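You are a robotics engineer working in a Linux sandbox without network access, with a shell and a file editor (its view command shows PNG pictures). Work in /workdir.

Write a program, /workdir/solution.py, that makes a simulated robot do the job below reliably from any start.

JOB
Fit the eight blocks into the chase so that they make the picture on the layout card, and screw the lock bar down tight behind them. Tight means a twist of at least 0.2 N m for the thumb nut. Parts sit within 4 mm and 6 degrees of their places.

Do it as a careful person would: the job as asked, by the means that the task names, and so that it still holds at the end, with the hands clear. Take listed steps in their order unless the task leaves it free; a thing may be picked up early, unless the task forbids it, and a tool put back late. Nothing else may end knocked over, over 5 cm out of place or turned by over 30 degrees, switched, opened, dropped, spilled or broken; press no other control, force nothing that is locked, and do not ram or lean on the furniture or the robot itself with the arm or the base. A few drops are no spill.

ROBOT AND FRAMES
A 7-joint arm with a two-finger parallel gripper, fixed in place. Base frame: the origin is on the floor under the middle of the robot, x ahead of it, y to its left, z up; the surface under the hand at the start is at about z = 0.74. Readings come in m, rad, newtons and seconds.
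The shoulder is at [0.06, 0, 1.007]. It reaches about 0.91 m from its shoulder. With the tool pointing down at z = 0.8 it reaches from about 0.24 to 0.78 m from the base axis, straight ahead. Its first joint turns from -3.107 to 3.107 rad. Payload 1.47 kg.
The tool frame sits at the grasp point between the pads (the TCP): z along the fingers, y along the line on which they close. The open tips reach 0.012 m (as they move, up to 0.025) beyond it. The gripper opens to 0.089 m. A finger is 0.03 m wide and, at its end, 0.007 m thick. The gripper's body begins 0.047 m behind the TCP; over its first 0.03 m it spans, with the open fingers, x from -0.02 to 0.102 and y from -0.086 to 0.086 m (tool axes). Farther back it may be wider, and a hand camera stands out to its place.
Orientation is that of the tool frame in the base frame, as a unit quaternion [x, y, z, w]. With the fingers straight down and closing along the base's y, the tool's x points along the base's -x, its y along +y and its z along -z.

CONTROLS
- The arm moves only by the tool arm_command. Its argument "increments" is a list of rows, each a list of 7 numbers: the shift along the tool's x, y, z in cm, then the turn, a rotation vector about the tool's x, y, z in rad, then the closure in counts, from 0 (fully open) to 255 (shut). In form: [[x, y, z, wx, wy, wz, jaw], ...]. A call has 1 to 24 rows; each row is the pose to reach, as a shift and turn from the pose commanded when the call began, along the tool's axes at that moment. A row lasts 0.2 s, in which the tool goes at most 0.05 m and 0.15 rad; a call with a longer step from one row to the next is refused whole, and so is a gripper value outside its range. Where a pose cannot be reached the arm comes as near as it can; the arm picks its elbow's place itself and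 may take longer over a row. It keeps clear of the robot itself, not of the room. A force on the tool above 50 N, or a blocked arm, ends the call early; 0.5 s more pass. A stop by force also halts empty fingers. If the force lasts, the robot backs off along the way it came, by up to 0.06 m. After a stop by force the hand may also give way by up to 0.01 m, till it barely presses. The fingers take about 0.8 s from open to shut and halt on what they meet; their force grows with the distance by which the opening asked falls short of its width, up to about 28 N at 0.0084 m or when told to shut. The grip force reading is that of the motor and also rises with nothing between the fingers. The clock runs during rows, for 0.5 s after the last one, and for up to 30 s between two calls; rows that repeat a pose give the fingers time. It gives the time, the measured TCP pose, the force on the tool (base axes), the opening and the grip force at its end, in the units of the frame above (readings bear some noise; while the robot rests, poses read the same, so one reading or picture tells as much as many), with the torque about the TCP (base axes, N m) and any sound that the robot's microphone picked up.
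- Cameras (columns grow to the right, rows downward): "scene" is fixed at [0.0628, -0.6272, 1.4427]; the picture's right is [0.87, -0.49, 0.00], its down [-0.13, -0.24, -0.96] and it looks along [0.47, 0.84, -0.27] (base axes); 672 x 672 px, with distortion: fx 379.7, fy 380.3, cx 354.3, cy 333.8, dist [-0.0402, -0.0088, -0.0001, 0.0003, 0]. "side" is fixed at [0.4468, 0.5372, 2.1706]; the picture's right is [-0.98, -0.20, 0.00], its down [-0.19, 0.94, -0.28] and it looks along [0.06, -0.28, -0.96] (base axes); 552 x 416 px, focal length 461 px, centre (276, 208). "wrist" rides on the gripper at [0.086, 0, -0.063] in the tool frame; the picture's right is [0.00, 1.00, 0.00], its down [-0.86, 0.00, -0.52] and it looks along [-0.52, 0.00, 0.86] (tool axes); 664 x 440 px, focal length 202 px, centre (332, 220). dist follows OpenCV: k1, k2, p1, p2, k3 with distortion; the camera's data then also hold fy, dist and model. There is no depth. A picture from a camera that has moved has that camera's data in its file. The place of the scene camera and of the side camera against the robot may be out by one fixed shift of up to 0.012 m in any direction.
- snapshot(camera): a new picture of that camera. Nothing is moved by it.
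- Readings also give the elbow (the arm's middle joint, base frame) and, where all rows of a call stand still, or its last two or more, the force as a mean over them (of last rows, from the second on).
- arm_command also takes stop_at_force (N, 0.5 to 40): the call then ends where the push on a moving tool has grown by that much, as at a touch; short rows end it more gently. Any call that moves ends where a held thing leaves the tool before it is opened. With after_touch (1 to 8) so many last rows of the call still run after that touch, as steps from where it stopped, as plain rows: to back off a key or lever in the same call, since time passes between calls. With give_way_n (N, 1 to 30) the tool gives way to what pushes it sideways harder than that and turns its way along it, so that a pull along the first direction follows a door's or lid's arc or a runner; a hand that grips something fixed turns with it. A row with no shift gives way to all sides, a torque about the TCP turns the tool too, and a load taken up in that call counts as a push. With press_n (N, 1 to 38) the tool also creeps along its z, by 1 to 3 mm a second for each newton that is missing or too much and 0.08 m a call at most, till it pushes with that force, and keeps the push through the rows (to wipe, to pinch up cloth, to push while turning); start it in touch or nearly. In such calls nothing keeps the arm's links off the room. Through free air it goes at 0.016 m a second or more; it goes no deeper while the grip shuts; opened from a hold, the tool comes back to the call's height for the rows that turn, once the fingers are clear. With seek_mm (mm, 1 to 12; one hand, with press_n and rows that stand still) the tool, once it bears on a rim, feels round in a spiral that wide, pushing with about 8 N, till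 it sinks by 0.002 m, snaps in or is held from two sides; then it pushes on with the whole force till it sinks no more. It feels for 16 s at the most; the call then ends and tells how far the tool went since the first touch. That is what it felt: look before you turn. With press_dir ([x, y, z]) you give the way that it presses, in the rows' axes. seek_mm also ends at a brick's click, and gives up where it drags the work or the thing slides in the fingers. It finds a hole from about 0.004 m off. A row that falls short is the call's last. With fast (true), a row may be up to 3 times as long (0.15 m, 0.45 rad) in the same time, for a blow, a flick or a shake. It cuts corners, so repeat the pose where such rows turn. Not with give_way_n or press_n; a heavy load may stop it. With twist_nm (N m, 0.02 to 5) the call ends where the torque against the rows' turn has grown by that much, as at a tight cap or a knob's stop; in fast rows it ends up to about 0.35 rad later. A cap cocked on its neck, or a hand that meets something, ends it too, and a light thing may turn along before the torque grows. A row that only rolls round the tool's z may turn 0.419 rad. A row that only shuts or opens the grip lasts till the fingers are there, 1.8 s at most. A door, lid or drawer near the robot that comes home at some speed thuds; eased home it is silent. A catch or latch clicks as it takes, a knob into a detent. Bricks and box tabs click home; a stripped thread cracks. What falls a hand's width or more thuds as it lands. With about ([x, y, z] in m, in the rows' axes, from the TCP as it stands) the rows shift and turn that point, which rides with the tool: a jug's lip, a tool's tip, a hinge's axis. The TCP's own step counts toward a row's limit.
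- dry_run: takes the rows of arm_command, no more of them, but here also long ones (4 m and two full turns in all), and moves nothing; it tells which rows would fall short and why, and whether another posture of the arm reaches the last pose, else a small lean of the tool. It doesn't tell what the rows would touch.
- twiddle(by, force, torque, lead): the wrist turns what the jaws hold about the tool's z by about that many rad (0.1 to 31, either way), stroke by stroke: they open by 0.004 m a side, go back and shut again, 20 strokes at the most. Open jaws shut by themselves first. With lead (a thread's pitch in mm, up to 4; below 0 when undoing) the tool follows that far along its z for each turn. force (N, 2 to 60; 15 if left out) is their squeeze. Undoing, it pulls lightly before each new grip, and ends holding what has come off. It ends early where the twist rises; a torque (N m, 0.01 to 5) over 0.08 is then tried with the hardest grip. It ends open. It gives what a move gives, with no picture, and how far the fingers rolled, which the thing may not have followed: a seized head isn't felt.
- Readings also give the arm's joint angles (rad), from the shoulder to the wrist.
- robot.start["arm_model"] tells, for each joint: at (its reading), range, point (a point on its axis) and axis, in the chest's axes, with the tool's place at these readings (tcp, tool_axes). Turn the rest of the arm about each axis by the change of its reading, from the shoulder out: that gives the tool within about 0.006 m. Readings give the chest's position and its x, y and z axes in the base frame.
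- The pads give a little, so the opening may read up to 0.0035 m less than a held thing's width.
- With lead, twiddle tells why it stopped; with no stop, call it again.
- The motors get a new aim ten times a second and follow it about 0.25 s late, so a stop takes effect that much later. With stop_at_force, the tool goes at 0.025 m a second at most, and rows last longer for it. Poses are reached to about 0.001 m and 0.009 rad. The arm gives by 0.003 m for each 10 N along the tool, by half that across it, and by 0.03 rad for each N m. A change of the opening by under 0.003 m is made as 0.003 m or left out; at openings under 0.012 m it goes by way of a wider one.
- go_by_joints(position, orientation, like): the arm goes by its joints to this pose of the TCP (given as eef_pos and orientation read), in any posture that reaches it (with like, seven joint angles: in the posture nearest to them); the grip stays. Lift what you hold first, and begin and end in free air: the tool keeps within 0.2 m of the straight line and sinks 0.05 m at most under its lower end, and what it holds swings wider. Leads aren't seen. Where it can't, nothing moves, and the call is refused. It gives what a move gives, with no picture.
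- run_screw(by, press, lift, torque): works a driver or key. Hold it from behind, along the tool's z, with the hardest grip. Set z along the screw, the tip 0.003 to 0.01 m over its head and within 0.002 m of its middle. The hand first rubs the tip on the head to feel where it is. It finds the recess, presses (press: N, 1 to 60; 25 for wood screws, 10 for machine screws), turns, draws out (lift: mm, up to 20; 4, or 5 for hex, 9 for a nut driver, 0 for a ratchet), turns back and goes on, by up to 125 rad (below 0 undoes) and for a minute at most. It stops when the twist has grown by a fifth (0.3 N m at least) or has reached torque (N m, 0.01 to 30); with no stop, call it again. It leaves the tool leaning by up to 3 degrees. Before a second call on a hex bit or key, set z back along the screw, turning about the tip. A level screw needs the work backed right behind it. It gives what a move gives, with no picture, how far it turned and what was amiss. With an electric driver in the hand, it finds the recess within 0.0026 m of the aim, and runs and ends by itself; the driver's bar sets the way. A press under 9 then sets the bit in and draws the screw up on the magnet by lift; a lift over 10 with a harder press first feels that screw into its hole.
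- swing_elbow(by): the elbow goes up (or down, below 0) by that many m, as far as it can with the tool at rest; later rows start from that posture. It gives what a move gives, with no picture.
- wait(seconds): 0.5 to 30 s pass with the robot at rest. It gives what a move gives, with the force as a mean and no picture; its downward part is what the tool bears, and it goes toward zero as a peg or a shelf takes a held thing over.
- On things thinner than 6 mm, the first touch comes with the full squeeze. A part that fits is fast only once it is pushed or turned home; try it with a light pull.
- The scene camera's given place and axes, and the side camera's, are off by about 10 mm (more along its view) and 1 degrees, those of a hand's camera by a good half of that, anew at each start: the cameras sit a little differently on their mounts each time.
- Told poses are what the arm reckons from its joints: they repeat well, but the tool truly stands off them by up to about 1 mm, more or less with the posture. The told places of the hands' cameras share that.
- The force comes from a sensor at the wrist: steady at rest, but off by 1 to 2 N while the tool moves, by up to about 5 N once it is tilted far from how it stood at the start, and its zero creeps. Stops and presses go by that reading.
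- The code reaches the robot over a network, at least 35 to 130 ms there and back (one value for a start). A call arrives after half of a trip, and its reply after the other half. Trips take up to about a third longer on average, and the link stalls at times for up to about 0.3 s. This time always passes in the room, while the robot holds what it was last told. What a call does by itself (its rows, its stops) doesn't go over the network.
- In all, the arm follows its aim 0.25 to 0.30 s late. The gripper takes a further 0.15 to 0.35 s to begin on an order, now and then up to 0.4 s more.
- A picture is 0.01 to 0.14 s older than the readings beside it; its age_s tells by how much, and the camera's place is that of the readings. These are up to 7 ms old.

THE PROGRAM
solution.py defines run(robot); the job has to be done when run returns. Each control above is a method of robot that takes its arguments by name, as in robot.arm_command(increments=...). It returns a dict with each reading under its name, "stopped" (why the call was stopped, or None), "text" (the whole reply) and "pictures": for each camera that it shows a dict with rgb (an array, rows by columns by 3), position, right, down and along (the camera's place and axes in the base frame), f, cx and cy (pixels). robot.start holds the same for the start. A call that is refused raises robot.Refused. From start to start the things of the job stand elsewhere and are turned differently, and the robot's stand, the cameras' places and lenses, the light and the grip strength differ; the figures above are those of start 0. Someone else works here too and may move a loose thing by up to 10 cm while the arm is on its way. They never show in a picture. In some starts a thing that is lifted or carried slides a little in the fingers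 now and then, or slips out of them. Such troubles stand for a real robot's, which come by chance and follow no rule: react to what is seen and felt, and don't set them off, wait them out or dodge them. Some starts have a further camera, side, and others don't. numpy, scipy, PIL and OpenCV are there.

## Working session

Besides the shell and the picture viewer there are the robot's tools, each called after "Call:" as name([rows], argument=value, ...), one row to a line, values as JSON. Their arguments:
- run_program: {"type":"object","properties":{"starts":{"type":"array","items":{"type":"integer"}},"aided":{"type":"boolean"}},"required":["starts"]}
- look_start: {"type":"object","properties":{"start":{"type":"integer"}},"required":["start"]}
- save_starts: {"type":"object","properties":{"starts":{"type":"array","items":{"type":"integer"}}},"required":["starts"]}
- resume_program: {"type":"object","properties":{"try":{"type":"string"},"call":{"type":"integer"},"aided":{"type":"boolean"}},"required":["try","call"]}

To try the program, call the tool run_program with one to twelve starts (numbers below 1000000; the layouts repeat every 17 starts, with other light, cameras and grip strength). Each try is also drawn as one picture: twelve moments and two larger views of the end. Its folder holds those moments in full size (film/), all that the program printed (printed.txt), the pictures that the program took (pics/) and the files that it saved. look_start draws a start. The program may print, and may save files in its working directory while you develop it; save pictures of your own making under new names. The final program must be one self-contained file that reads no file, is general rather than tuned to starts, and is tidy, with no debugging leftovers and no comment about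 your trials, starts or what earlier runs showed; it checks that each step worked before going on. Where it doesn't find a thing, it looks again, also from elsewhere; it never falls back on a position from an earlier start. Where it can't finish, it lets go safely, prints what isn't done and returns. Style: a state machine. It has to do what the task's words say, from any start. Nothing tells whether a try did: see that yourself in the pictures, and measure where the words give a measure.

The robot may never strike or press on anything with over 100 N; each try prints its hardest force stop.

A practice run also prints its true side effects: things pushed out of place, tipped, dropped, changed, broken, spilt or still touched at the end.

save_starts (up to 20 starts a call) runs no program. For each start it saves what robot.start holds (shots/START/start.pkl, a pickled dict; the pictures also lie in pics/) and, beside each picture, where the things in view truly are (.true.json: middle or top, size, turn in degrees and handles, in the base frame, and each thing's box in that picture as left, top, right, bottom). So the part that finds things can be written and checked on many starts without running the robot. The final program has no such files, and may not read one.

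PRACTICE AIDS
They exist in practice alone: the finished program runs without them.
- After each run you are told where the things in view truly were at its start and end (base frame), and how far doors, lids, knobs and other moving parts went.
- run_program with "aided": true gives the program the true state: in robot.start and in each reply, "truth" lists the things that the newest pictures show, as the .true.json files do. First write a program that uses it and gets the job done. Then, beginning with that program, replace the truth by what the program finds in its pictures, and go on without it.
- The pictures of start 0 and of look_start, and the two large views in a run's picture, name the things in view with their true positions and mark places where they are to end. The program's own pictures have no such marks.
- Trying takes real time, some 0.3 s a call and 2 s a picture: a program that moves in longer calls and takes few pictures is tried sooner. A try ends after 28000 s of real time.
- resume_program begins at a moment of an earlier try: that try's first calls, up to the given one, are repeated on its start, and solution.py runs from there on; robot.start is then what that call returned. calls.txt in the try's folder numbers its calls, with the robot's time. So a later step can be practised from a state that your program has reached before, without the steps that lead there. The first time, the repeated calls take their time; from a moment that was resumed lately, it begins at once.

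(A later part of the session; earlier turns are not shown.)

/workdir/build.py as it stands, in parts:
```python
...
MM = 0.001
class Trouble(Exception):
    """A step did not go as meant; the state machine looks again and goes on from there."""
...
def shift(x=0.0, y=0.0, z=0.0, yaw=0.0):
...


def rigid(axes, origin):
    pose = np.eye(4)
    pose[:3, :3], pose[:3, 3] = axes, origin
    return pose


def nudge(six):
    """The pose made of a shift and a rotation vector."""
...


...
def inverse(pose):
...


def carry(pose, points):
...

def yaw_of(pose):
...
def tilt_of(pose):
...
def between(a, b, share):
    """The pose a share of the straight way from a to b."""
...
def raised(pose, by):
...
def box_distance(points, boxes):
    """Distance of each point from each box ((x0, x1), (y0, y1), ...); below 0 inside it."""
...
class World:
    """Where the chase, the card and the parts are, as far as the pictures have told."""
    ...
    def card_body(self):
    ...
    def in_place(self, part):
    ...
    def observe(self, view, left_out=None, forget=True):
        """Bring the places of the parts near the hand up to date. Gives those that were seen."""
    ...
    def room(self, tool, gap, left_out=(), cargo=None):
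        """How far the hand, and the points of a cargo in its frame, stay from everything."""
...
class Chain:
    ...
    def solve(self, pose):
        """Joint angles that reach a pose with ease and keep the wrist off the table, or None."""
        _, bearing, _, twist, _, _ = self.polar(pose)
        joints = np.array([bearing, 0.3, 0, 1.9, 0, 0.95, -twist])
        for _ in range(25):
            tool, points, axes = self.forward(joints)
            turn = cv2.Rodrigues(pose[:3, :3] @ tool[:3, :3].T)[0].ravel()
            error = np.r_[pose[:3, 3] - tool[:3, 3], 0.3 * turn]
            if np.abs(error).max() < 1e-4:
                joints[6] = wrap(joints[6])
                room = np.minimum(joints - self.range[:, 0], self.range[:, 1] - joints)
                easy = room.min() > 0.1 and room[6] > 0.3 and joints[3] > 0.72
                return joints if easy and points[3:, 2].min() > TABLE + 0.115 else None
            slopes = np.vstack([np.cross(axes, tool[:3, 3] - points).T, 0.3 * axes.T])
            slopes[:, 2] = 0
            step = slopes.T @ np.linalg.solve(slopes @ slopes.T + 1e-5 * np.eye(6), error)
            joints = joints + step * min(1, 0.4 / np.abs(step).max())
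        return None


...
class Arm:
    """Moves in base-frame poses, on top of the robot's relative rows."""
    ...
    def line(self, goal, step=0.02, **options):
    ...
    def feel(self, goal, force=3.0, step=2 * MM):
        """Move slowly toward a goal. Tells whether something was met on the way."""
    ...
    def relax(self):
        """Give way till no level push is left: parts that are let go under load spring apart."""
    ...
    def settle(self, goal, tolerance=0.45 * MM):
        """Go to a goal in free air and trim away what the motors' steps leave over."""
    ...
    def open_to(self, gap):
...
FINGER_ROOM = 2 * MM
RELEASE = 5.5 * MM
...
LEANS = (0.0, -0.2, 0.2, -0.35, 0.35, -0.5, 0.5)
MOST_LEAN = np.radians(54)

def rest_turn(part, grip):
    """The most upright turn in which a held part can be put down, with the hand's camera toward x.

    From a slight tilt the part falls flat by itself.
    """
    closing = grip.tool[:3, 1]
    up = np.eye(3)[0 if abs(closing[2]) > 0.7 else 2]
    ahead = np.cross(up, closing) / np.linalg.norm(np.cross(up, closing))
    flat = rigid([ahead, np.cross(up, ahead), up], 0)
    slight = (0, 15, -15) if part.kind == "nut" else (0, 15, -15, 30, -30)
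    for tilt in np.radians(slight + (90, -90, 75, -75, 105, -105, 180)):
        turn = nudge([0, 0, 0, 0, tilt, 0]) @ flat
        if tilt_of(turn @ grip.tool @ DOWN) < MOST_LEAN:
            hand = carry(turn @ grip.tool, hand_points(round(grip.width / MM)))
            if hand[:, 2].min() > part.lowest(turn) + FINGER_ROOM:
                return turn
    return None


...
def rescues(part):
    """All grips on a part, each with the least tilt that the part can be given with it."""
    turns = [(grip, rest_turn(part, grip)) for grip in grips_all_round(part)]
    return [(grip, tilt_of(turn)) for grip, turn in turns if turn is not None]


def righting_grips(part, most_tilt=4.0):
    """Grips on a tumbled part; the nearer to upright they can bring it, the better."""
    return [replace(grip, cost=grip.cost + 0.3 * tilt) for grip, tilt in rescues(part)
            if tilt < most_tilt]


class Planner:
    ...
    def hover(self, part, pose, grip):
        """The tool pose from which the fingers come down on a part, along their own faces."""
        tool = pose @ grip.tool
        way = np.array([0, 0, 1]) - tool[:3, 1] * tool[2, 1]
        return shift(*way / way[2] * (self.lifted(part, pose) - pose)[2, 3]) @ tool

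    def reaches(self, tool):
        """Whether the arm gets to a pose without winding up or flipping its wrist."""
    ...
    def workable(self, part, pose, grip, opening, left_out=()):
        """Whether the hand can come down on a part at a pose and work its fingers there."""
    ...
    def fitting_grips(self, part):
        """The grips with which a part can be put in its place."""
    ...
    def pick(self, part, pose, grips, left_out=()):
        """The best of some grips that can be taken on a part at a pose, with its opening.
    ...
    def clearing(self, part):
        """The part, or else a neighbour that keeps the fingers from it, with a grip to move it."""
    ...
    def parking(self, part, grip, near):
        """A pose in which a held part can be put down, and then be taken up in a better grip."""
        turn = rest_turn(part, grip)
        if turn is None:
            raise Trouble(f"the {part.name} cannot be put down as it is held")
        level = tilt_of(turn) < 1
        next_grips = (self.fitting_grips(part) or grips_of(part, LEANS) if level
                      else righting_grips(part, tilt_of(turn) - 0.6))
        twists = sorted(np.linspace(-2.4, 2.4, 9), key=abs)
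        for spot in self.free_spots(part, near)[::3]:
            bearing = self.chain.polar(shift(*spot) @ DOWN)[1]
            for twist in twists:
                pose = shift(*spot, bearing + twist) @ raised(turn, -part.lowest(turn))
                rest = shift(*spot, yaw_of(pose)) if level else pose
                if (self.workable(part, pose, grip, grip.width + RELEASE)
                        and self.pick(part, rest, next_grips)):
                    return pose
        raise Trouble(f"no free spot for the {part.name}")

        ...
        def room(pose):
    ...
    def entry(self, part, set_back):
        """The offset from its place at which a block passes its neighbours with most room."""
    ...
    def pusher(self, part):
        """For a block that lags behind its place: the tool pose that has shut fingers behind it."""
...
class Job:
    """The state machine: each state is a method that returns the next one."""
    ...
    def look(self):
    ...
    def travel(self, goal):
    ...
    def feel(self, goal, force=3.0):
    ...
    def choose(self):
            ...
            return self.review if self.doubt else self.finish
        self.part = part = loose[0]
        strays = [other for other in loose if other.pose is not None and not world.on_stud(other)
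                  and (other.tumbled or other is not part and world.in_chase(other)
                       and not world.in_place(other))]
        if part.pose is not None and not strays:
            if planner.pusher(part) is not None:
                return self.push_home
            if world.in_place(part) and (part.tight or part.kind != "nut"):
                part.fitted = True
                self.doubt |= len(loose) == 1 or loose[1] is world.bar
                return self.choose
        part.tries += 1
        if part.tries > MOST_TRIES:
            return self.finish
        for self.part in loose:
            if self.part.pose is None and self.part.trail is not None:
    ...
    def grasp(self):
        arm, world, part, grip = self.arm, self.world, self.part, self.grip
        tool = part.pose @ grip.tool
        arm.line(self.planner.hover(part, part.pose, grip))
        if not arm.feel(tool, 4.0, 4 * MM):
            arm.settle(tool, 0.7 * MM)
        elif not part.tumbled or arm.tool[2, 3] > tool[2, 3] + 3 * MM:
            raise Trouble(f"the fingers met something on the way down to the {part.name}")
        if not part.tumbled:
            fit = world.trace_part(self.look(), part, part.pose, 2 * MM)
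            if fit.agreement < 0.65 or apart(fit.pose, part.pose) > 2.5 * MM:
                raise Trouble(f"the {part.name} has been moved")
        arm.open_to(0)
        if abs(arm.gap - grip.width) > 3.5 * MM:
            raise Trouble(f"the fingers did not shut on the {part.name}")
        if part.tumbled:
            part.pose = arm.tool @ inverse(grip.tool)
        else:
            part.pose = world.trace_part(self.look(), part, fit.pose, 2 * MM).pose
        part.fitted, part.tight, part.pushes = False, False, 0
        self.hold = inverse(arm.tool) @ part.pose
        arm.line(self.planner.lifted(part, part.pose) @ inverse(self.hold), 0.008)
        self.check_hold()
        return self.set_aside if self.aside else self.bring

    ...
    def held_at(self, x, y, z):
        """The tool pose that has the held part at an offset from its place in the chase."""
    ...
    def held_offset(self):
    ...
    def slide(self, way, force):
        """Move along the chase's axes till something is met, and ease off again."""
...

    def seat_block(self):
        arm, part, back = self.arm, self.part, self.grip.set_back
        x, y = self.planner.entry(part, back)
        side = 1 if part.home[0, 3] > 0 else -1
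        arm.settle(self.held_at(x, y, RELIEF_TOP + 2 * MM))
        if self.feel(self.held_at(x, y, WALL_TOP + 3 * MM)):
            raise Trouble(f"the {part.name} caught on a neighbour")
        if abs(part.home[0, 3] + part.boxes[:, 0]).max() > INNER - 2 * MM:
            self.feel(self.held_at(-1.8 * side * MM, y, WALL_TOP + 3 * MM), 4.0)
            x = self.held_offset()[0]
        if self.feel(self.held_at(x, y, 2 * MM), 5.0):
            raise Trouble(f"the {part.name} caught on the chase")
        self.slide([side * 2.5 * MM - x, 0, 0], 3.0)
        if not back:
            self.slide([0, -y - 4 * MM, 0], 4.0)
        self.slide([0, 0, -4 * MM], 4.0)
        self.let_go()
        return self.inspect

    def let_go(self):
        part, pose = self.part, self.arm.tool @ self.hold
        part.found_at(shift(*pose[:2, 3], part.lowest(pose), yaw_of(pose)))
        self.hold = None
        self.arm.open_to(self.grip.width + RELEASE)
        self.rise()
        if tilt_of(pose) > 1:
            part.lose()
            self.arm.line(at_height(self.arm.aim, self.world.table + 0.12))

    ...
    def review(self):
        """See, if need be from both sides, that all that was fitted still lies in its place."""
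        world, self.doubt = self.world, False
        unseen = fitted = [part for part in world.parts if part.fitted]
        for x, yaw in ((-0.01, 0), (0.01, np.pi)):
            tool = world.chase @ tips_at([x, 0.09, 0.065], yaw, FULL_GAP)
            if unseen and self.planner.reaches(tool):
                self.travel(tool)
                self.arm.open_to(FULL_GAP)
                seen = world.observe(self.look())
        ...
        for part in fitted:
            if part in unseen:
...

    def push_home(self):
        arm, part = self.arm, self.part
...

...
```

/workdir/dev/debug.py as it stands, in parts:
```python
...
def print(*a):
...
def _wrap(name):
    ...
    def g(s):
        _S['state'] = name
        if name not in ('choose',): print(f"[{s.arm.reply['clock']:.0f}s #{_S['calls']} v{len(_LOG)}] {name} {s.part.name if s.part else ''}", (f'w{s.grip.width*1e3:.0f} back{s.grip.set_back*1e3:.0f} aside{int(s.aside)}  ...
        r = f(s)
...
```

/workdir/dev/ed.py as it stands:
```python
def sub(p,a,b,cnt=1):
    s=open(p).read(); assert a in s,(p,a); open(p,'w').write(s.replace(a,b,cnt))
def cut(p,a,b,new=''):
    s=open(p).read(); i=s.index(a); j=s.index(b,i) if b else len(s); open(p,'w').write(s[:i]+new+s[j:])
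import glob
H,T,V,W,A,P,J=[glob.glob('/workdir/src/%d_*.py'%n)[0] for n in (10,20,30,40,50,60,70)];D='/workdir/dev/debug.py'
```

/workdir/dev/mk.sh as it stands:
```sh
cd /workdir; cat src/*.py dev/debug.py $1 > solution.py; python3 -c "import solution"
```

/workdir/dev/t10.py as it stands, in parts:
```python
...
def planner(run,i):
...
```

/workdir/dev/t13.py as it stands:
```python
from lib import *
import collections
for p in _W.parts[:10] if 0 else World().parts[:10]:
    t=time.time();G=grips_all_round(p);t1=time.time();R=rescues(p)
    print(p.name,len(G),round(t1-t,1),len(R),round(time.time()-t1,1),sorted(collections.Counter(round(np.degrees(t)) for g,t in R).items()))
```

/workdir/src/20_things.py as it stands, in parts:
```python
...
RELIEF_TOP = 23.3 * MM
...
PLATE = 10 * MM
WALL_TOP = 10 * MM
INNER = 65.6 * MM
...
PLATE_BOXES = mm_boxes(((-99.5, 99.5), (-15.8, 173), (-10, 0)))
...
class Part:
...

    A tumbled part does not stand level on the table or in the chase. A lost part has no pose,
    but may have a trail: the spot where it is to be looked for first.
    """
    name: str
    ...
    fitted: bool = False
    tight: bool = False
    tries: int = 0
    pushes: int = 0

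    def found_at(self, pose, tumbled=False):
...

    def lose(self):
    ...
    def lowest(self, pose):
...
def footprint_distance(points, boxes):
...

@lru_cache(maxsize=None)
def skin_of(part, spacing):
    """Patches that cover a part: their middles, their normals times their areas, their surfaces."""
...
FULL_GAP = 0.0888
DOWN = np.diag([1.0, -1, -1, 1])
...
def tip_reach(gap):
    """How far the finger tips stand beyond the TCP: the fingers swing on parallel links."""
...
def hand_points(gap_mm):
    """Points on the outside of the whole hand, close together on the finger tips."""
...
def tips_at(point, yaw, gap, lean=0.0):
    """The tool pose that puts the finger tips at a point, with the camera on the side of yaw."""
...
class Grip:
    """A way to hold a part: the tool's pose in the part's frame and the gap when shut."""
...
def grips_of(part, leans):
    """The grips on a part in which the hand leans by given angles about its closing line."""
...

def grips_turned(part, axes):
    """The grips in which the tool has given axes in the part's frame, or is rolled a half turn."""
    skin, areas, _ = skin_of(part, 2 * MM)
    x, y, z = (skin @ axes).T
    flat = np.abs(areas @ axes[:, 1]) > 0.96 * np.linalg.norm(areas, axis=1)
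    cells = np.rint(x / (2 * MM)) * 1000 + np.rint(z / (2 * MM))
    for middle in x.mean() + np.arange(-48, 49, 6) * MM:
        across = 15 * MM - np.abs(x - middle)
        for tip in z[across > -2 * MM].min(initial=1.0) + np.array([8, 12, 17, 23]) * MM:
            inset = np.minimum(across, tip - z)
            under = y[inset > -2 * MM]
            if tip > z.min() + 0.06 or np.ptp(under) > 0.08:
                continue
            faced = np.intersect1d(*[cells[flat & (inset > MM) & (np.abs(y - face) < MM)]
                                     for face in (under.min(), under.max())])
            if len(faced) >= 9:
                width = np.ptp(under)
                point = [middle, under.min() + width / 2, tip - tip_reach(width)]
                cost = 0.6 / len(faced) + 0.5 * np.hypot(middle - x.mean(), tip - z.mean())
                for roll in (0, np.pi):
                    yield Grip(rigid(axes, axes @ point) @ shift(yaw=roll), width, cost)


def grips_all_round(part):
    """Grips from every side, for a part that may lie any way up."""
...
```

```bash
cd /workdir/dev && cat > t14.py <<'EOF'
from t10 import *
from scipy.spatial import ConvexHull
import collections
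rng=np.random.default_rng(int(sys.argv[2]))
def stable(p):
    if p.kind=='nut': return [nudge([0,0,0,np.radians(a),0,0]) for a in (70,70,90,180)]
    H=ConvexHull(p.corners);vol=np.prod(p.boxes[...,1]-p.boxes[...,0],1);c=vol@p.boxes.mean(2)/vol.sum();out={}
    for eq in H.equations:
        q=c-(eq[:3]@c+eq[3])*eq[:3]
        if (H.equations[:,:3]@q+H.equations[:,3]).max()<1e-6 and eq[2]>-.99: out[tuple(eq[:3].round(2))]=rigid(Rotation.align_vectors([[0,0,-1]],[eq[:3]])[0].as_matrix(),0)
    return list(out.values())
V,v,w,pl=planner(sys.argv[1],40)
for k in (9,9,9,8,8,8,7,5,3,1):
  p=w.parts[k];res=[]
  for n in range(8):
    for j,q in enumerate(w.parts): q.fitted=j<k;q.pose=w.chase@q.home if j<k else None;q.tumbled=False
    S=stable(p);T0=S[rng.integers(len(S))]
    while 1:
        pose=w.chase@shift(rng.uniform(-.25,.25),rng.uniform(0,.22),-PLATE,rng.uniform(0,7))@raised(T0,-p.lowest(T0))@shift(yaw=rng.uniform(0,7)*(k==9))
        pts=carry(pose,p.corners);c,b=w.card_body()
        if footprint_distance(carry(inverse(w.chase),pts),PLATE_BOXES).min()>0 and box_distance(carry(inverse(c),pts),b).min()>0 and carry(inverse(w.card),pts)[:,1].max()<.005: break
    p.found_at(pose,True);log=[int(np.degrees(tilt_of(pose)))];t=time.time()
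    try:
        for s in range(5):
            q,g=pl.clearing(p);P=pl.parking(q,g,q.pose@g.tool);log.append(round(np.degrees(tilt_of(P))) if q is p else q.name[:4])
            if q is not p: q.found_at(P);q.fitted=False;continue
            if tilt_of(P)<1: break
            if k==9:
                ax=np.cross([0,0,1],P[:3,2]);R=nudge([0,0,0,*ax/np.linalg.norm(ax)*(1.22-tilt_of(P))]);P=rigid(R[:3,:3]@P[:3,:3],P[:3,3]);P=raised(P,w.table-p.lowest(P))
            p.found_at(P,True)
    except Trouble as e: log.append(str(e)[:14]+str((carry(inverse(w.card),pose[:3,3])*1e3)[:2].round()))
    res.append('>'.join(map(str,log))+(' %ds'%(time.time()-t) if time.time()-t>5 else ''))
  print(p.name[:6],' | '.join(res),flush=True)
EOF
(timeout 550 python3 t14.py 019_start33 1 > o1.txt 2>&1 &  timeout 550 python3 t14.py 019_start24 2 > o2.txt 2>&1; wait); cat o1.txt o2.txt
```

```text
left t 70>15 | 90>no free spot f[-240.  -21.] 20s | 70>15 | 180>the fingers ca[-157. -168.] | 180>the fingers ca[-242.  -39.] | 180>the fingers ca[189. -38.] | 180>the fingers ca[ 163. -170.] | 70>75>15
left t 90>90>15 | 90>15 | 70>90>15 | 70>15 | 90>90>0 | 70>15 | 180>the fingers ca[-159. -100.] | 180>the fingers ca[-245.  -78.]
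left t 90>90>15 | 90>90>15 | 180>the fingers ca[-176.  -74.] | 70>90>0 | 70>75>0 | 180>the fingers ca[-241. -161.] | 180>the fingers ca[-123. -128.] | 90>15
lock b 89>0 | 89>15 | 105>90>15 | 126>90>30 | 89>30 | 89>0 | 180>90>0 | 180>90>15
lock b 126>90>30 | 105>90>30 | 126>90>30 | 89>15 | 126>the fingers ca[-229.  -37.] | 180>90>15 | 89>0 | 126>90>0
lock b 126>90>0 | 180>90>15 | 180>90>30 | 126>90>15 | 180>90>30 | 180>90>0 | 89>15 | 89>75>0
hook b 89>0 | 180>90>30 | 90>30 | 89>30 | 89>0 | 90>30 | 89>15 | 89>15
zigzag 89>15 | 180>90>30 | 89>15 | 89>15 | 180>90>0 | 89>0 | 90>30 | 89>15
long b 89>0 | 89>15 | 89>30 | 89>30 | 89>15 | 89>15 | 89>15 | 89>15
small  89>30 | 89>15 | 89>15 | 180>105>15 | 180>105>15 | 89>15 | 89>15 | 89>15
left t 180>the fingers ca[ 158. -239.] | 70>0 | 70>15 | 70>15 | 70>15 | 180>the fingers ca[ -19. -133.] | 90>15 | 180>the fingers ca[-222. -214.]
left t 90>15 | 70>15 | 70>0 | 70>15 | 90>15 | 70>15 | 90>15 | 70>0
left t 90>90>0 | 70>0 | 180>the fingers ca[ 206. -138.] | 70>15 | 70>0 | 70>90>15 | 90>15 | 70>15
lock b 126>90>0 | 180>90>0 | 89>0 | 105>90>30 | 89>90>15 | 89>30 | 89>0 | 89>90>0
lock b 89>0 | 89>15 | 180>90>0 | 89>0 | 89>15 | 126>90>15 | 89>0 | 89>0
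lock b 89>0 | 126>90>30 | 89>0 | 126>90>30 | 180>90>0 | 89>0 | 89>15 | 89>0
hook b 90>15 | 90>15 | 180>90>30 | 89>30 | 89>0 | 90>15 | 90>15 | 89>0
zigzag 89>0 | 180>90>30 | 90>15 | 90>15 | 89>0 | 90>15 | 89>15 | 89>15
long b 89>30 | 89>0 | 89>15 | 89>15 | 180>90>30 | 180>90>0 | 89>30 | 89>15
small  89>15 | 89>15 | 180>105>30 | 180>105>30 | 89>30 | 89>15 | 89>30 | 89>30
```

```bash
cd /workdir/dev && cat > e.py <<'EOF'
from ed import *
cut(T,'def grips_turned','def grips_all_round','''def grips_turned(part, axes):
    """The grips in which the tool has given axes in the part's frame, or is rolled a half turn."""
    x, y, z = (skin_of(part, 2 * MM)[0] @ axes).T
    step, least = (3, 3) if part.kind == "nut" else (5, 8)
    for middle in x.mean() + np.arange(-45, 46, step) * MM:
        across = 15 * MM - np.abs(x - middle)
        for tip in z[across > -2 * MM].min(initial=1.0) + np.arange(8, 27, step) * MM:
            inset = np.minimum(across, tip - z)
            under = y[inset > -2 * MM]
            if tip > z.min() + 0.06 or not 0.01 < np.ptp(under) < 0.08:
                continue
            left, right = ((x + 1j * z)[(inset > 2 * MM) & (np.abs(y - face) < 0.03 * MM)]
                           for face in (under.min(), under.max()))
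            faced = np.sum((np.abs(left[:, None] - right) < 1.9 * MM).any(1))
            if faced >= least:
                width = np.ptp(under)
                point = [middle, under.min() + width / 2, tip - tip_reach(width)]
                lever = np.hypot(middle - x.mean(), tip - 8 * MM - z.mean())
                for roll in (0, np.pi):
                    yield Grip(rigid(axes, axes @ point) @ shift(yaw=roll), width,
                               0.08 * least / faced + lever)


''')
EOF
python3 e.py; python3 t13.py | tail -4; sed -i 's/for k in (9,9,9,8,8,8,7,5,3,1)/for k in (9,9,9,9,8,8,7,1)/' t14.py; (timeout 550 python3 t14.py 019_start33 1 > o1.txt 2>&1 &  timeout 550 python3 t14.py 019_start24 2 > o2.txt 2>&1; wait); cat o1.txt o2.txt
```

```text
large square block 6864 0.3 6604 1.2 [(0, 844), (15, 676), (30, 376), (90, 3772), (105, 300), (180, 636)]
hook block 6682 0.3 6450 1.2 [(0, 813), (15, 674), (30, 343), (90, 3729), (105, 294), (180, 597)]
lock bar 4598 0.3 4593 0.9 [(0, 560), (15, 488), (30, 185), (75, 18), (90, 2674), (105, 206), (180, 462)]
left thumb nut 20824 1.3 13390 4.4 [(0, 3114), (15, 1991), (75, 816), (90, 5038), (105, 1597), (180, 834)]
left t 70>0 | 90>90>0 | 70>0 | 180>no free spot f[-157. -168.] 31s | 180>no free spot f[-242.  -39.] 30s | 180>no free spot f[189. -38.] 26s | 180>no free spot f[ 163. -170.] 27s | 70>75>0
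left t 90>90>0 | 90>15 | 70>15 | 70>0 | 90>90>0 | 70>0 | 180>no free spot f[-159. -100.] 29s | 180>no free spot f[-245.  -78.] 28s
left t 90>90>15 | 90>90>0 | 180>no free spot f[-176.  -74.] 29s | 70>90>15 | 70>15 | 180>no free spot f[-241. -161.] 29s | 180>no free spot f[-123. -128.] 31s | 90>15
left t 70>0 | 70>75>0 | 180>no free spot f[-187. -101.] 31s | 70>0 | 90>15 | 90>15 | 180>no free spot f[ 166. -171.] 33s | 180>no free spot f[-147. -156.] 32s
lock b 89>30 | 126>90>30 | 89>30 | 89>90>0 | 180>90>15 | 126>90>15 | 126>90>15 | 89>15
lock b 126>90>30 | 89>30 | 89>15 | 89>0 | 180>90>0 | 126>90>30 | 89>15 | 89>30
hook b 90>15 | 89>0 | 89>30 | 89>15 | 90>15 | 90>90>0 | 89>15 | 89>0
small  89>15 | 89>15 | 180>105>30 | 180>105>30 | 89>15 | 89>30 | 89>15 | 89>30
left t 180>no free spot f[ 158. -239.] 46s | 70>0 | 70>0 | 70>0 | 70>0 | 180>no free spot f[ -19. -133.] 40s | 90>15 | 180>no free spot f[-222. -214.] 39s
left t 90>15 | 70>15 | 70>15 | 70>0 | 90>15 | 70>15 | 90>15 | 70>0
left t 90>15 | 70>0 | 180>no free spot f[ 206. -138.] 38s | 70>0 | 70>0 | 70>15 | 90>15 | 70>0
left t 70>90>0 | 180>no free spot f[ 70. -91.] 41s | 180>no free spot f[  -3. -124.] 40s | 90>90>0 | 70>0 | 180>no free spot f[ -95. -200.] 44s | 70>0 | 90>15
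lock b 180>90>0 | 89>30 | 126>90>0 | 89>15 | 89>0 | 89>15 | 89>0 | 126>90>15
lock b 126>90>30 | 89>0 | 89>90>0 | 89>0 | 89>15 | 89>30 | 126>90>0 | 89>0
hook b 89>0 | 89>0 | 89>0 | 89>0 | 90>15 | 89>0 | 89>30 | 90>15
small  180>105>30 | 89>15 | 89>15 | 89>15 | 89>15 | 89>15 | 180>105>30 | 89>15
```

```bash
cd /workdir/dev && cat > e.py <<'EOF'
from ed import *
cut(P,'def rest_turn','    closing = grip.tool','''def rest_pose(part, grip):
    """The most upright pose in which a held part can be put on a floor, the camera toward x.

    From a slight tilt the part falls flat by itself. The small nut may be laid on its side
    from just above the floor, where the fingers' corners keep it from touching.
    """
''')
cut(P,'            hand = carry(turn @ grip.tool, hand_points','    return None','''            hand = carry(turn @ grip.tool, hand_points(round(grip.width / MM)))[:, 2].min()
            if hand > part.lowest(turn) + FINGER_ROOM:
                return raised(turn, -part.lowest(turn))
            if part.kind == "nut" and tilt_of(turn) > 1 and hand > part.lowest(turn) - 9 * MM:
                return raised(turn, 6.5 * MM - hand)
''')
cut(P,'    turns = [(grip, rest_turn','\n\ndef righting','''    rests = [(grip, rest_pose(part, grip)) for grip in grips_all_round(part)]
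    return [(grip, tilt_of(rest)) for grip, rest in rests if rest is not None]
''')
cut(P,'        turn = rest_turn(part, grip)','        twists = sorted(np.linspace(-2.4','''        rest = rest_pose(part, grip)
        if rest is None:
            raise Trouble(f"the {part.name} cannot be put down as it is held")
        level = tilt_of(rest) < 1
        next_grips = (self.fitting_grips(part) or grips_of(part, LEANS) if level
                      else righting_grips(part, tilt_of(rest) - 0.6))
''')
cut(P,'                pose = shift(*spot, bearing + twist) @ raised','                    return pose','''                pose = shift(*spot, bearing + twist) @ rest
                fallen = shift(*spot, yaw_of(pose)) if level else raised(pose, -part.lowest(rest))
                if (self.workable(part, pose, grip, grip.width + RELEASE)
                        and self.pick(part, fallen, next_grips)):
''')
EOF
python3 e.py; sed -i 's/for k in (9,9,9,9,8,8,7,1)/for k in (9,9,9,9,8)/; s/log.append(round(np.degrees(tilt_of(P))) if/log.append("%d(w%d,%.2f)"%(round(np.degrees(tilt_of(P))),g.width*1e3,g.cost-.3*tilt_of(P)) if/' t14.py; (timeout 550 python3 t14.py 019_start33 1 > o1.txt 2>&1 &  timeout 550 python3 t14.py 019_start24 2 > o2.txt 2>&1; wait); cat o1.txt o2.txt
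```

```text
left t 70>0(w24,0.09) | 90>90(w23,0.01)>0(w24,0.09) | 70>0(w24,0.05) | 180>no free spot f[-157. -168.] 29s | 180>no free spot f[-242.  -39.] 30s | 180>no free spot f[189. -38.] 28s | 180>no free spot f[ 163. -170.] 27s | 70>90(w24,0.05)>0(w24,0.05)
left t 90>90(w23,0.01)>0(w24,0.09) | 90>15(w24,0.07) | 70>15(w24,0.09) | 70>0(w24,0.09) | 90>90(w23,0.01)>0(w24,0.05) | 70>0(w24,0.09) | 180>no free spot f[-159. -100.] 29s | 180>no free spot f[-245.  -78.] 27s
left t 90>90(w23,0.01)>0(w24,0.09) | 90>90(w23,0.02)>0(w24,0.06) | 180>no free spot f[-176.  -74.] 28s | 70>90(w23,0.03)>15(w24,0.05) | 70>15(w24,0.10) | 180>no free spot f[-241. -161.] 27s | 180>no free spot f[-123. -128.] 27s | 90>15(w24,0.03)
left t 70>0(w24,0.05) | 70>90(w24,0.05)>0(w24,0.05) | 180>no free spot f[-187. -101.] 29s | 70>0(w24,0.09) | 90>15(w24,0.09) | 90>15(w24,0.09) | 180>no free spot f[ 166. -171.] 30s | 180>no free spot f[-147. -156.] 31s
lock b 89>30(w29,0.04) | 126>90(w29,0.07)>30(w29,0.04) | 89>30(w29,0.04) | 89>90(w34,0.01)>0(w29,0.04) | 180>90(w33,0.03)>15(w12,0.04) | 126>90(w29,0.07)>15(w29,0.04) | 126>90(w29,0.07)>15(w29,0.04) | 89>15(w33,0.06)
left t 180>no free spot f[ 158. -239.] 47s | 70>0(w24,0.09) | 70>0(w24,0.06) | 70>0(w24,0.09) | 70>0(w24,0.07) | 180>no free spot f[ -19. -133.] 43s | 90>15(w24,0.05) | 180>no free spot f[-222. -214.] 41s
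left t 90>15(w24,0.03) | 70>15(w24,0.03) | 70>15(w24,0.03) | 70>0(w24,0.06) | 90>15(w24,0.06) | 70>15(w24,0.05) | 90>15(w24,0.05) | 70>0(w24,0.09)
left t 90>15(w24,0.09) | 70>0(w24,0.05) | 180>no free spot f[ 206. -138.] 39s | 70>0(w24,0.09) | 70>0(w24,0.06) | 70>15(w24,0.09) | 90>15(w24,0.09) | 70>0(w24,0.09)
left t 70>90(w24,0.05)>0(w24,0.05) | 180>no free spot f[ 70. -91.] 41s | 180>no free spot f[  -3. -124.] 41s | 90>90(w23,0.01)>0(w24,0.06) | 70>0(w24,0.06) | 180>no free spot f[ -95. -200.] 42s | 70>0(w24,0.06) | 90>15(w24,0.09)
lock b 180>90(w33,0.03)>0(w12,0.03) | 89>30(w29,0.04) | 126>90(w29,0.07)>0(w29,0.04) | 89>15(w29,0.04) | 89>0(w29,0.09) | 89>15(w29,0.08) | 89>0(w12,0.03) | 126>90(w29,0.07)>15(w29,0.04)
```

```bash
cd /workdir/dev && cat > t15.py <<'EOF'
from lib import *
p=World().parts[9];U=nudge([0,0,.023,np.pi,0,0])
for g in grips_all_round(p):
    if abs(g.tool[1,1])<.999: continue
    T=U@g.tool
    low=carry(T,hand_points(round(g.width/MM)))[:,2].min()
    if tilt_of(T@DOWN)<MOST_LEAN and low>0 and g.tool[1,1]>0 and T[0,2]>-1e-6:
        r=rest_pose(p,g);print(round(np.degrees(tilt_of(T@DOWN))),round(g.width*1e3),(carry(T,[0,0,tip_reach(g.width)])*1e3).round(1),'low %.1f cost %.3f'%(low*1e3,g.cost),r is not None and round(np.degrees(tilt_of(r))),end=' | ')
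EOF
python3 t15.py
```

```text
0 15 [-12.  -0.  15.] low 15.0 cost 0.058 180 | 0 15 [-12.  -0.  12.] low 12.0 cost 0.040 180 | 0 25 [-12.  -0.   3.] low 3.0 cost 0.092 180 | 0 25 [-12.  -0.   0.] low 0.0 cost 0.072 180 | 0 15 [-9. -0. 15.] low 15.0 cost 0.056 180 | 0 15 [-9. -0. 12.] low 12.0 cost 0.038 180 | 0 25 [-9. -0.  3.] low 3.0 cost 0.089 180 | 0 25 [-9. -0.  0.] low 0.0 cost 0.069 180 | 0 15 [-6. -0. 15.] low 15.0 cost 0.055 180 | 0 15 [-6. -0. 12.] low 12.0 cost 0.036 180 | 0 25 [-6. -0.  3.] low 3.0 cost 0.086 180 | 0 25 [-6. -0.  0.] low 0.0 cost 0.066 180 | 0 15 [-3. -0. 15.] low 15.0 cost 0.054 180 | 0 15 [-3. -0. 12.] low 12.0 cost 0.035 180 | 0 25 [-3. -0.  3.] low 3.0 cost 0.083 180 | 0 25 [-3. -0.  0.] low 0.0 cost 0.063 180 | 0 15 [-0. -0. 15.] low 15.0 cost 0.054 180 | 0 15 [-0. -0. 12.] low 12.0 cost 0.035 180 | 0 25 [-0. -0.  3.] low 3.0 cost 0.082 180 | 0 25 [-0. -0.  0.] low 0.0 cost 0.061 180 | 0 15 [ 3. -0. 15.] low 15.0 cost 0.054 180 | 0 15 [ 3. -0. 12.] low 12.0 cost 0.035 180 | 0 25 [ 3. -0.  3.] low 3.0 cost 0.083 180 | 0 25 [ 3. -0.  0.] low 0.0 cost 0.063 180 | 0 15 [ 6. -0. 15.] low 15.0 cost 0.055 180 | 0 15 [ 6. -0. 12.] low 12.0 cost 0.036 180 | 0 25 [ 6. -0.  3.] low 3.0 cost 0.086 180 | 0 25 [ 6. -0.  0.] low 0.0 cost 0.066 180 | 0 15 [ 9. -0. 15.] low 15.0 cost 0.056 180 | 0 15 [ 9. -0. 12.] low 12.0 cost 0.038 180 | 0 25 [ 9. -0.  3.] low 3.0 cost 0.089 180 | 0 25 [ 9. -0.  0.] low 0.0 cost 0.069 180 | 0 15 [12. -0. 15.] low 15.0 cost 0.058 180 | 0 15 [12. -0. 12.] low 12.0 cost 0.040 180 | 0 25 [12. -0.  3.] low 3.0 cost 0.092 180 | 0 25 [12. -0.  0.] low 0.0 cost 0.072 180 | 15 15 [-10.5  -0.   13.7] low 9.8 cost 0.078 180 | 15 15 [-7.6 -0.  14.5] low 10.6 cost 0.064 180 | 15 15 [-4.7 -0.  15.3] low 11.4 cost 0.063 180 | 15 15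 [-1.8 -0.  16. ] low 12.2 cost 0.063 180 | 15 15 [ 1.1 -0.  16.8] low 12.9 cost 0.063 180 | 15 15 [ 4.  -0.  17.6] low 13.7 cost 0.064 180 | 15 15 [ 6.9 -0.  18.4] low 14.5 cost 0.066 180 | 15 25 [10.8 -0.   3.9] low 0.0 cost 0.089 180 | 15 15 [ 9.8 -0.  19.1] low 15.3 cost 0.067 180 | 15 15 [10.5 -0.  16.3] low 12.4 cost 0.047 180 | 15 25 [13.7 -0.   4.7] low 0.8 cost 0.092 180 | 15 15 [12.8 -0.  19.6] low 15.7 cost 0.101 180 | 15 15 [13.5 -0.  16.7] low 12.8 cost 0.067 180 | 30 15 [-6.2 -0.  14.1] low 6.6 cost 0.096 105 | 30 15 [-3.6 -0.  15.6] low 8.1 cost 0.095 105 | 30 15 [-1.  -0.  17.1] low 9.6 cost 0.096 105 | 30 15 [ 1.6 -0.  18.6] low 11.1 cost 0.096 105 | 30 15 [ 4.2 -0.  20.1] low 12.6 cost 0.098 180 | 30 15 [ 6.8 -0.  21.6] low 14.1 cost 0.099 180 | 30 15 [ 9.3  0.  23.1] low 15.6 cost 0.101 180 | 30 15 [10.8 -0.  20.5] low 13.0 cost 0.054 180 | 30 15 [13.4 -0.  22. ] low 14.5 cost 0.082 180 | 45 25 [10.3 -0.  11.7] low 1.1 cost 0.089 105 | 45 15 [10.3  0.  24.5] low 13.9 cost 0.061 105 | 45 15 [12.4  0.  26.6] low 16.0 cost 0.104 105 | 45 15 [14.5  0.  24.5] low 13.9 cost 0.103 105 | 
```

```bash
cd /workdir/dev && cat > e.py <<'EOF'
from ed import *
cut(P,'def rest_pose','@lru_cache','''def rest_poses(part, grip):
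    """The most upright pose in which a held part can be put on a floor, and the pose it falls to.

    The small nut may be laid on its side from just above the floor, where the fingers' corners
    keep it from touching.
    """
    closing = grip.tool[:3, 1]
    up = np.eye(3)[0 if abs(closing[2]) > 0.7 else 2]
    ahead = np.cross(up, closing) / np.linalg.norm(np.cross(up, closing))

    def standing(degrees):
        turn = nudge([0, 0, 0, 0, np.radians(degrees), 0]) @ flat
        return raised(turn, -part.lowest(turn))

    flat = rigid([ahead, np.cross(up, ahead), up], 0)
    slight = (0, 15, -15) if part.kind == "nut" else (0, 15, -15, 30, -30)
    for degrees in slight + (90, -90, 75, -75, 105, -105, 180):
        pose = standing(degrees)
        if tilt_of(pose @ grip.tool @ DOWN) < MOST_LEAN:
            hand = carry(pose @ grip.tool, hand_points(round(grip.width / MM)))[:, 2].min()
            if hand > (-9 * MM if part.kind == "nut" and tilt_of(pose) > 1 else FINGER_ROOM):
                return (pose if hand > FINGER_ROOM else raised(pose, 6.5 * MM - hand),
                        standing(90 * round(degrees / 90)))
    return None


''')
cut(P,'    rests = [(grip, rest_pose','\n\ndef righting','''    rests = [(grip, rest_poses(part, grip)) for grip in grips_all_round(part)]
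    return [(grip, tilt_of(poses[0])) for grip, poses in rests if poses]
''')
sub(P,'grip.cost + 0.3 * tilt)','grip.cost + 0.2 * tilt ** 2)')
cut(P,'        rest = rest_pose(part, grip)','        twists = sorted(np.linspace(-2.4','''        poses = rest_poses(part, grip)
        if not poses:
            raise Trouble(f"the {part.name} cannot be put down as it is held")
        tilt = tilt_of(poses[1])
        next_grips = (righting_grips(part, tilt - 0.6) if tilt > 1
                      else self.fitting_grips(part) or grips_of(part, LEANS))
''')
cut(P,'                pose = shift(*spot, bearing + twist) @ rest','                if (self.workable(part, pose, grip, grip.width + RELEASE)','''                pose, fallen = shift(*spot, bearing + twist) @ poses
''')
EOF
python3 e.py; (timeout 550 python3 t14.py 019_start33 1 > o1.txt 2>&1 &  timeout 550 python3 t14.py 019_start24 2 > o2.txt 2>&1; wait); head -2 o1.txt; tail -2 o2.txt; grep -c "the\|no free" o1.txt o2.txt
```

```text
left t 70>15(w24,-0.01) 5s | 90>90(w23,0.03)>15(w24,0.02) | 70>15(w24,-0.01) | 180>105(w15,0.18)>15(w24,-0.01) | 180>105(w15,0.18)>15(w24,-0.01) | 180>105(w15,0.18)>15(w24,-0.01) | 180>105(w15,0.18)>15(w24,-0.01) | 70>90(w24,0.07)>15(w24,-0.01)
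left t 90>90(w23,0.03)>15(w24,-0.01) | 90>15(w24,0.00) | 70>15(w24,0.03) | 70>15(w24,-0.01) | 90>90(w23,0.03)>15(w24,-0.01) | 70>15(w24,-0.01) | 180>105(w15,0.18)>15(w24,-0.01) | 180>105(w15,0.18)>15(w24,-0.01)
left t 70>90(w24,0.08)>15(w24,-0.01) | 180>105(w15,0.18)>15(w24,-0.01) | 180>105(w15,0.18)>15(w24,-0.01) | 90>90(w23,0.03)>15(w24,-0.03) | 70>15(w24,-0.04) | 180>105(w15,0.18)>15(w24,-0.01) | 70>15(w24,-0.04) | 90>15(w24,0.03)
lock b 180>90(w33,0.05)>30(w12,-0.07) | 89>30(w29,-0.06) | 126>90(w29,0.09)>15(w29,-0.03) | 89>15(w29,-0.03) | 89>30(w29,-0.03) | 89>30(w29,-0.03) | 89>30(w12,-0.07) | 126>90(w29,0.09)>15(w29,-0.03)
o1.txt:0
o2.txt:0
```

```bash
cd /workdir/dev && cat > e.py <<'EOF'
from ed import *
cut(P,'''        """The tool pose from which the fingers come down on a part, along''','''        return shift(*way / way[2]''','''        """The tool pose from which the fingers come down on a part."""
        tool = pose @ grip.tool
        way = tool[:3, 2] if part.tumbled else np.array([0, 0, 1])
''')
cut(J,'    def seat_block(self):','    def let_go','''    def lower_block(self):
        """Lower the held block past its neighbours, then past the wall. Tells whether it went."""
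        part = self.part
        x, y = self.planner.entry(part, self.grip.set_back)
        self.arm.settle(self.held_at(x, y, RELIEF_TOP + 2 * MM))
        if self.feel(self.held_at(x, y, WALL_TOP + 3 * MM)):
            return False
        if abs(part.home[0, 3] + part.boxes[:, 0]).max() > INNER - 2 * MM:
            self.feel(self.held_at(-1.8 * MM * np.sign(part.home[0, 3]), y, WALL_TOP + 3 * MM), 4.0)
            self.arm.relax()
        return not self.feel(raised(self.arm.aim, -WALL_TOP - MM), 5.0)

    def seat_block(self):
        """Lower the block and slide it home. If it catches twice, the last two are set anew."""
        if not self.lower_block():
            if self.aside:
                for other in [part for part in self.world.parts if part.fitted][-2:]:
                    other.fitted, other.suspect = False, True
            raise Trouble(f"the {self.part.name} caught on the way down")
        x, y, _ = self.held_offset()
        self.slide([(2.5 if self.part.home[0, 3] > 0 else -2.5) * MM - x, 0, 0], 3.0)
        if not self.grip.set_back:
            self.slide([0, -4 * MM - y, 0], 4.0)
        self.slide([0, 0, -4 * MM], 4.0)
        self.let_go()
        return self.inspect

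''')
sub(T,'''    tight: bool = False
''','''    suspect: bool = False
    tight: bool = False
''')
sub(T,'''    but may have a trail: the spot where it is to be looked for first.
''','''    but may have a trail: the spot where it is to be looked for first. A suspect block may be
    in the way of the next one and is to be seated again.
''')
sub(J,'''if world.in_place(part) and (part.tight or part.kind != "nut"):''','''if world.in_place(part) and (part.tight if part.kind == "nut" else not part.suspect):''')
sub(J,'''        part.fitted, part.tight, part.pushes = False, False, 0
''','''        part.fitted = part.suspect = part.tight = False
        part.pushes = 0
''')
cut(J,'''        unseen = fitted = [part for part in world.parts if part.fitted]''','''    def push_home''','''        astray = fitted = [part for part in world.parts
                           if part.fitted and not (part.kind == "block" and world.bar.fitted)]
        seen = []
        for x, yaw in ((-0.01, 0), (0.01, np.pi)):
            tool = world.chase @ tips_at([x, 0.09, 0.065], yaw, FULL_GAP)
            if astray and self.planner.reaches(tool):
                self.travel(tool)
                self.arm.open_to(FULL_GAP)
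                seen += world.observe(self.look())
                astray = [part for part in astray if not (part in seen and world.in_place(part))]
        for part in fitted:
            if part not in seen:
                part.lose()
            elif part in astray or self.planner.pusher(part) is not None:
                part.fitted = False
        return self.choose

''')
sub(D,' yaw {s.grip.yaw*57.3:.0f}',' y{s.grip.tool[:3,1]}')
EOF
python3 e.py; cat > drop3.py <<'EOF'

# ---- practice: bar and nuts first, each let fall from a tilted hand
_mp = make_parts
def make_parts():
    p = _mp(); return p[8:] + p[:8]
_choose = Job.choose
def choose(s):
    return s.finish if all(p.fitted for p in s.world.parts[:3]) else _choose(s)
Job.choose = choose
_follow = Arm.follow; _D = dict(done={}, rng=None)
def follow(s, poses, **o):
    j = _S['job']
    if _S['state'] == 'bring' and j.hold is not None and len(poses) > 4 and _D['done'].get(j.part.name, 0) < 3:
        if _D['rng'] is None: _D['rng'] = np.random.default_rng(int(abs(j.world.eye.mount[0, 3]) * 1e7))
        _D['done'][j.part.name] = _D['done'].get(j.part.name, 0) + 1; _S['state'] = 'drop'
        k = _D['rng'].choice(len(poses) - 1)
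        _follow(s, poses[:k] + [between(poses[max(k - 1, 0)], poses[k], _D['rng'].random())])
        t = raised(s.aim, .015) @ nudge([0, 0, 0, *_D['rng'].uniform(-.5, .5, 2), 0]) if _D['done'][j.part.name] > 1 else s.aim
        if j.world.room(t, s.gap, [j.part], carry(j.hold, j.part.corners)) > .008 and j.planner.reaches(t): s.line(t)
        s.open_to(j.grip.width + .008); s.line(raised(s.aim, .03)); s.open_to(0); print('    DROP')
        return False
    return _follow(s, poses, **o)
Arm.follow = follow
EOF
cd ..; sh dev/mk.sh dev/drop3.py
```

```text
(no output)
```

Call:
run_program(starts=[33,20,24,22], aided=true)

```text
start 33: the program ran to its end; ended at 2261 s after 1617 calls; force stops 0; side effects: none; picture: runs/020_start33/film.png
truly, at the start (base frame, m): hook block middle [0.526, 0.082, 0.752], turned 120.0 degrees; large square block middle [0.12, 0.481, 0.752], turned 56.0 degrees; zigzag block middle [0.525, 0.245, 0.752], turned 86.0 degrees; branch block middle [0.187, 0.369, 0.752], turned -2.0 degrees; long block middle [0.138, 0.591, 0.752], turned -101.0 degrees; corner block middle [0.278, 0.449, 0.752], turned -58.0 degrees; short block middle [0.439, 0.196, 0.752], turned -115.0 degrees; small square block middle [0.466, 0.139, 0.752], turned 68.0 degrees; lock bar middle [0.778, 0.115, 0.757], turned 159.0 degrees; thumb nut middle [0.005, 0.715, 0.751], turned -119.0 degrees; thumb nut middle [0.23, 0.645, 0.751], turned -119.0 degrees; layout card middle [0.508, 0.509, 0.873], turned -38.0 degrees
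truly, at the end (base frame, m): hook block middle [0.574, 0.035, 0.752], turned 120.0 degrees; large square block middle [0.112, 0.481, 0.752], turned 58.0 degrees; zigzag block middle [0.539, 0.239, 0.752], turned 56.0 degrees; branch block middle [0.187, 0.369, 0.752], turned -2.0 degrees; long block middle [0.138, 0.591, 0.752], turned -101.0 degrees; corner block middle [0.28, 0.447, 0.752], turned -58.0 degrees; short block middle [0.439, 0.196, 0.752], turned -115.0 degrees; small square block middle [0.442, 0.062, 0.752], turned 86.0 degrees; lock bar middle [0.422, 0.407, 0.767], turned -38.0 degrees; thumb nut middle [0.39, 0.438, 0.773], turned 104.0 degrees; thumb nut middle [0.46, 0.383, 0.773], turned -31.0 degrees; layout card middle [0.51, 0.51, 0.873], turned -38.0 degrees
Not done: the short block is not in its place; the small square block is not in its place; the corner block is not in its place; the long block is not in its place; the branch block is not in its place; the zigzag block is not in its place; the large square block is not in its place; the hook block is not in its place
cpu 104 views 187

start 20: the program ran to its end; ended at 1885 s after 1311 calls; force stops 1, the hardest at 50 N; side effects: none; picture: runs/020_start20/film.png
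truly, at the start (base frame, m): hook block middle [0.458, 0.152, 0.752], turned 10.0 degrees; large square block middle [-0.031, 0.513, 0.752], turned 64.0 degrees; zigzag block middle [0.482, 0.41, 0.752], turned 24.0 degrees; branch block middle [0.162, 0.419, 0.752], turned -126.0 degrees; long block middle [0.084, 0.586, 0.752], turned -86.0 degrees; corner block middle [0.106, 0.479, 0.752], turned 111.0 degrees; short block middle [0.298, 0.209, 0.752], turned -135.0 degrees; small square block middle [0.357, 0.189, 0.752], turned 3.0 degrees; lock bar middle [0.674, 0.109, 0.757], turned 174.0 degrees; thumb nut middle [0.17, 0.664, 0.751], turned 139.0 degrees; thumb nut middle [-0.006, 0.627, 0.751], turned 1.0 degrees
truly, at the end (base frame, m): hook block middle [0.458, 0.152, 0.752], turned 10.0 degrees; large square block middle [-0.031, 0.513, 0.752], turned 64.0 degrees; zigzag block middle [0.474, 0.421, 0.752], turned 28.0 degrees; branch block middle [0.162, 0.419, 0.752], turned -126.0 degrees; long block middle [0.084, 0.586, 0.752], turned -86.0 degrees; corner block middle [0.106, 0.479, 0.752], turned 111.0 degrees; short block middle [0.298, 0.209, 0.752], turned -135.0 degrees; small square block middle [0.357, 0.189, 0.752], turned 3.0 degrees; lock bar middle [0.359, 0.433, 0.767], turned -45.0 degrees; thumb nut middle [0.235, 0.589, 0.751], turned -158.0 degrees; thumb nut middle [0.33, 0.468, 0.773], turned -94.0 degrees; layout card middle [0.584, 0.549, 0.873], turned -42.0 degrees
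Not done: the lock bar is not in its place; the left thumb nut is not in its place; the right thumb nut is not in its place; the short block is not in its place; the small square block is not in its place; the corner block is not in its place; the long block is not in its place; the branch block is not in its place; the zigzag block is not in its place; the large square block is not in its place; the hook block is not in its place
cpu 110 views 192

start 24: the program ran to its end; ended at 1835 s after 1524 calls; force stops 0; side effects: none; picture: runs/020_start24/film.png
truly, at the start (base frame, m): hook block middle [0.294, -0.481, 0.752], turned 46.0 degrees; large square block middle [0.414, 0.144, 0.752], turned -27.0 degrees; zigzag block middle [0.532, -0.379, 0.752], turned -37.0 degrees; branch block middle [0.349, 0.043, 0.752], turned -71.0 degrees; long block middle [0.514, 0.052, 0.752], turned 152.0 degrees; corner block middle [0.488, -0.043, 0.752], turned -71.0 degrees; short block middle [0.376, -0.36, 0.752], turned 152.0 degrees; small square block middle [0.408, -0.435, 0.752], turned -51.0 degrees; lock bar middle [0.348, -0.608, 0.757], turned 9.0 degrees; thumb nut middle [0.575, -0.173, 0.751], turned 42.0 degrees; thumb nut middle [0.589, 0.335, 0.751], turned 60.0 degrees
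truly, at the end (base frame, m): hook block middle [0.294, -0.481, 0.752], turned 46.0 degrees; large square block middle [0.414, 0.144, 0.752], turned -27.0 degrees; zigzag block middle [0.532, -0.379, 0.752], turned -37.0 degrees; branch block middle [0.349, 0.043, 0.752], turned -71.0 degrees; long block middle [0.514, 0.052, 0.752], turned 152.0 degrees; corner block middle [0.488, -0.043, 0.752], turned -71.0 degrees; short block middle [0.376, -0.36, 0.752], turned 152.0 degrees; small square block middle [0.375, -0.41, 0.752], turned -79.0 degrees; lock bar middle [0.528, -0.187, 0.767], turned -97.0 degrees; thumb nut middle [0.617, -0.157, 0.751], turned -125.0 degrees; thumb nut middle [0.537, -0.144, 0.773], turned 104.0 degrees; layout card middle [0.778, -0.285, 0.873], turned -114.0 degrees
Not done: the right thumb nut is not in its place; the short block is not in its place; the small square block is not in its place; the corner block is not in its place; the long block is not in its place; the branch block is not in its place; the zigzag block is not in its place; the large square block is not in its place; the hook block is not in its place
cpu 90 views 175

start 22: the program ran to its end; ended at 367 s after 287 calls; force stops 0; side effects: none; picture: runs/020_start22/film.png
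truly, at the start (base frame, m): hook block middle [0.547, -0.234, 0.752], turned 63.0 degrees; large square block middle [0.424, 0.438, 0.752], turned 25.0 degrees; zigzag block middle [0.672, -0.008, 0.752], turned 43.0 degrees; branch block middle [0.474, 0.262, 0.752], turned -86.0 degrees; long block middle [0.627, 0.417, 0.752], turned 164.0 degrees; corner block middle [0.68, 0.292, 0.752], turned 120.0 degrees; short block middle [0.477, -0.031, 0.752], turned 169.0 degrees; small square block middle [0.629, -0.145, 0.752], turned -177.0 degrees; lock bar middle [0.669, -0.319, 0.757], turned 37.0 degrees; thumb nut middle [0.553, 0.601, 0.751], turned 136.0 degrees; thumb nut middle [0.361, 0.42, 0.751], turned -98.0 degrees
truly, at the end (base frame, m): hook block middle [0.547, -0.234, 0.752], turned 63.0 degrees; large square block middle [0.424, 0.438, 0.752], turned 25.0 degrees; zigzag block middle [0.672, -0.008, 0.752], turned 43.0 degrees; branch block middle [0.474, 0.262, 0.752], turned -86.0 degrees; long block middle [0.627, 0.417, 0.752], turned 164.0 degrees; corner block middle [0.68, 0.292, 0.752], turned 120.0 degrees; short block middle [0.477, -0.031, 0.752], turned 169.0 degrees; small square block middle [0.629, -0.145, 0.752], turned -177.0 degrees; lock bar middle [0.688, -0.317, 0.751], turned 41.0 degrees; thumb nut middle [0.553, 0.601, 0.751], turned 136.0 degrees; thumb nut middle [0.361, 0.42, 0.751], turned -98.0 degrees; floral fabric bolt middle [1.061, -0.308, 0.765], turned 7.0 degrees
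Not done: the lock bar is not in its place; the left thumb nut is not in its place; the right thumb nut is not in its place; the short block is not in its place; the small square block is not in its place; the corner block is not in its place; the long block is not in its place; the branch block is not in its place; the zigzag block is not in its place; the large square block is not in its place; the hook block is not in its place
cpu 64 views 57
```

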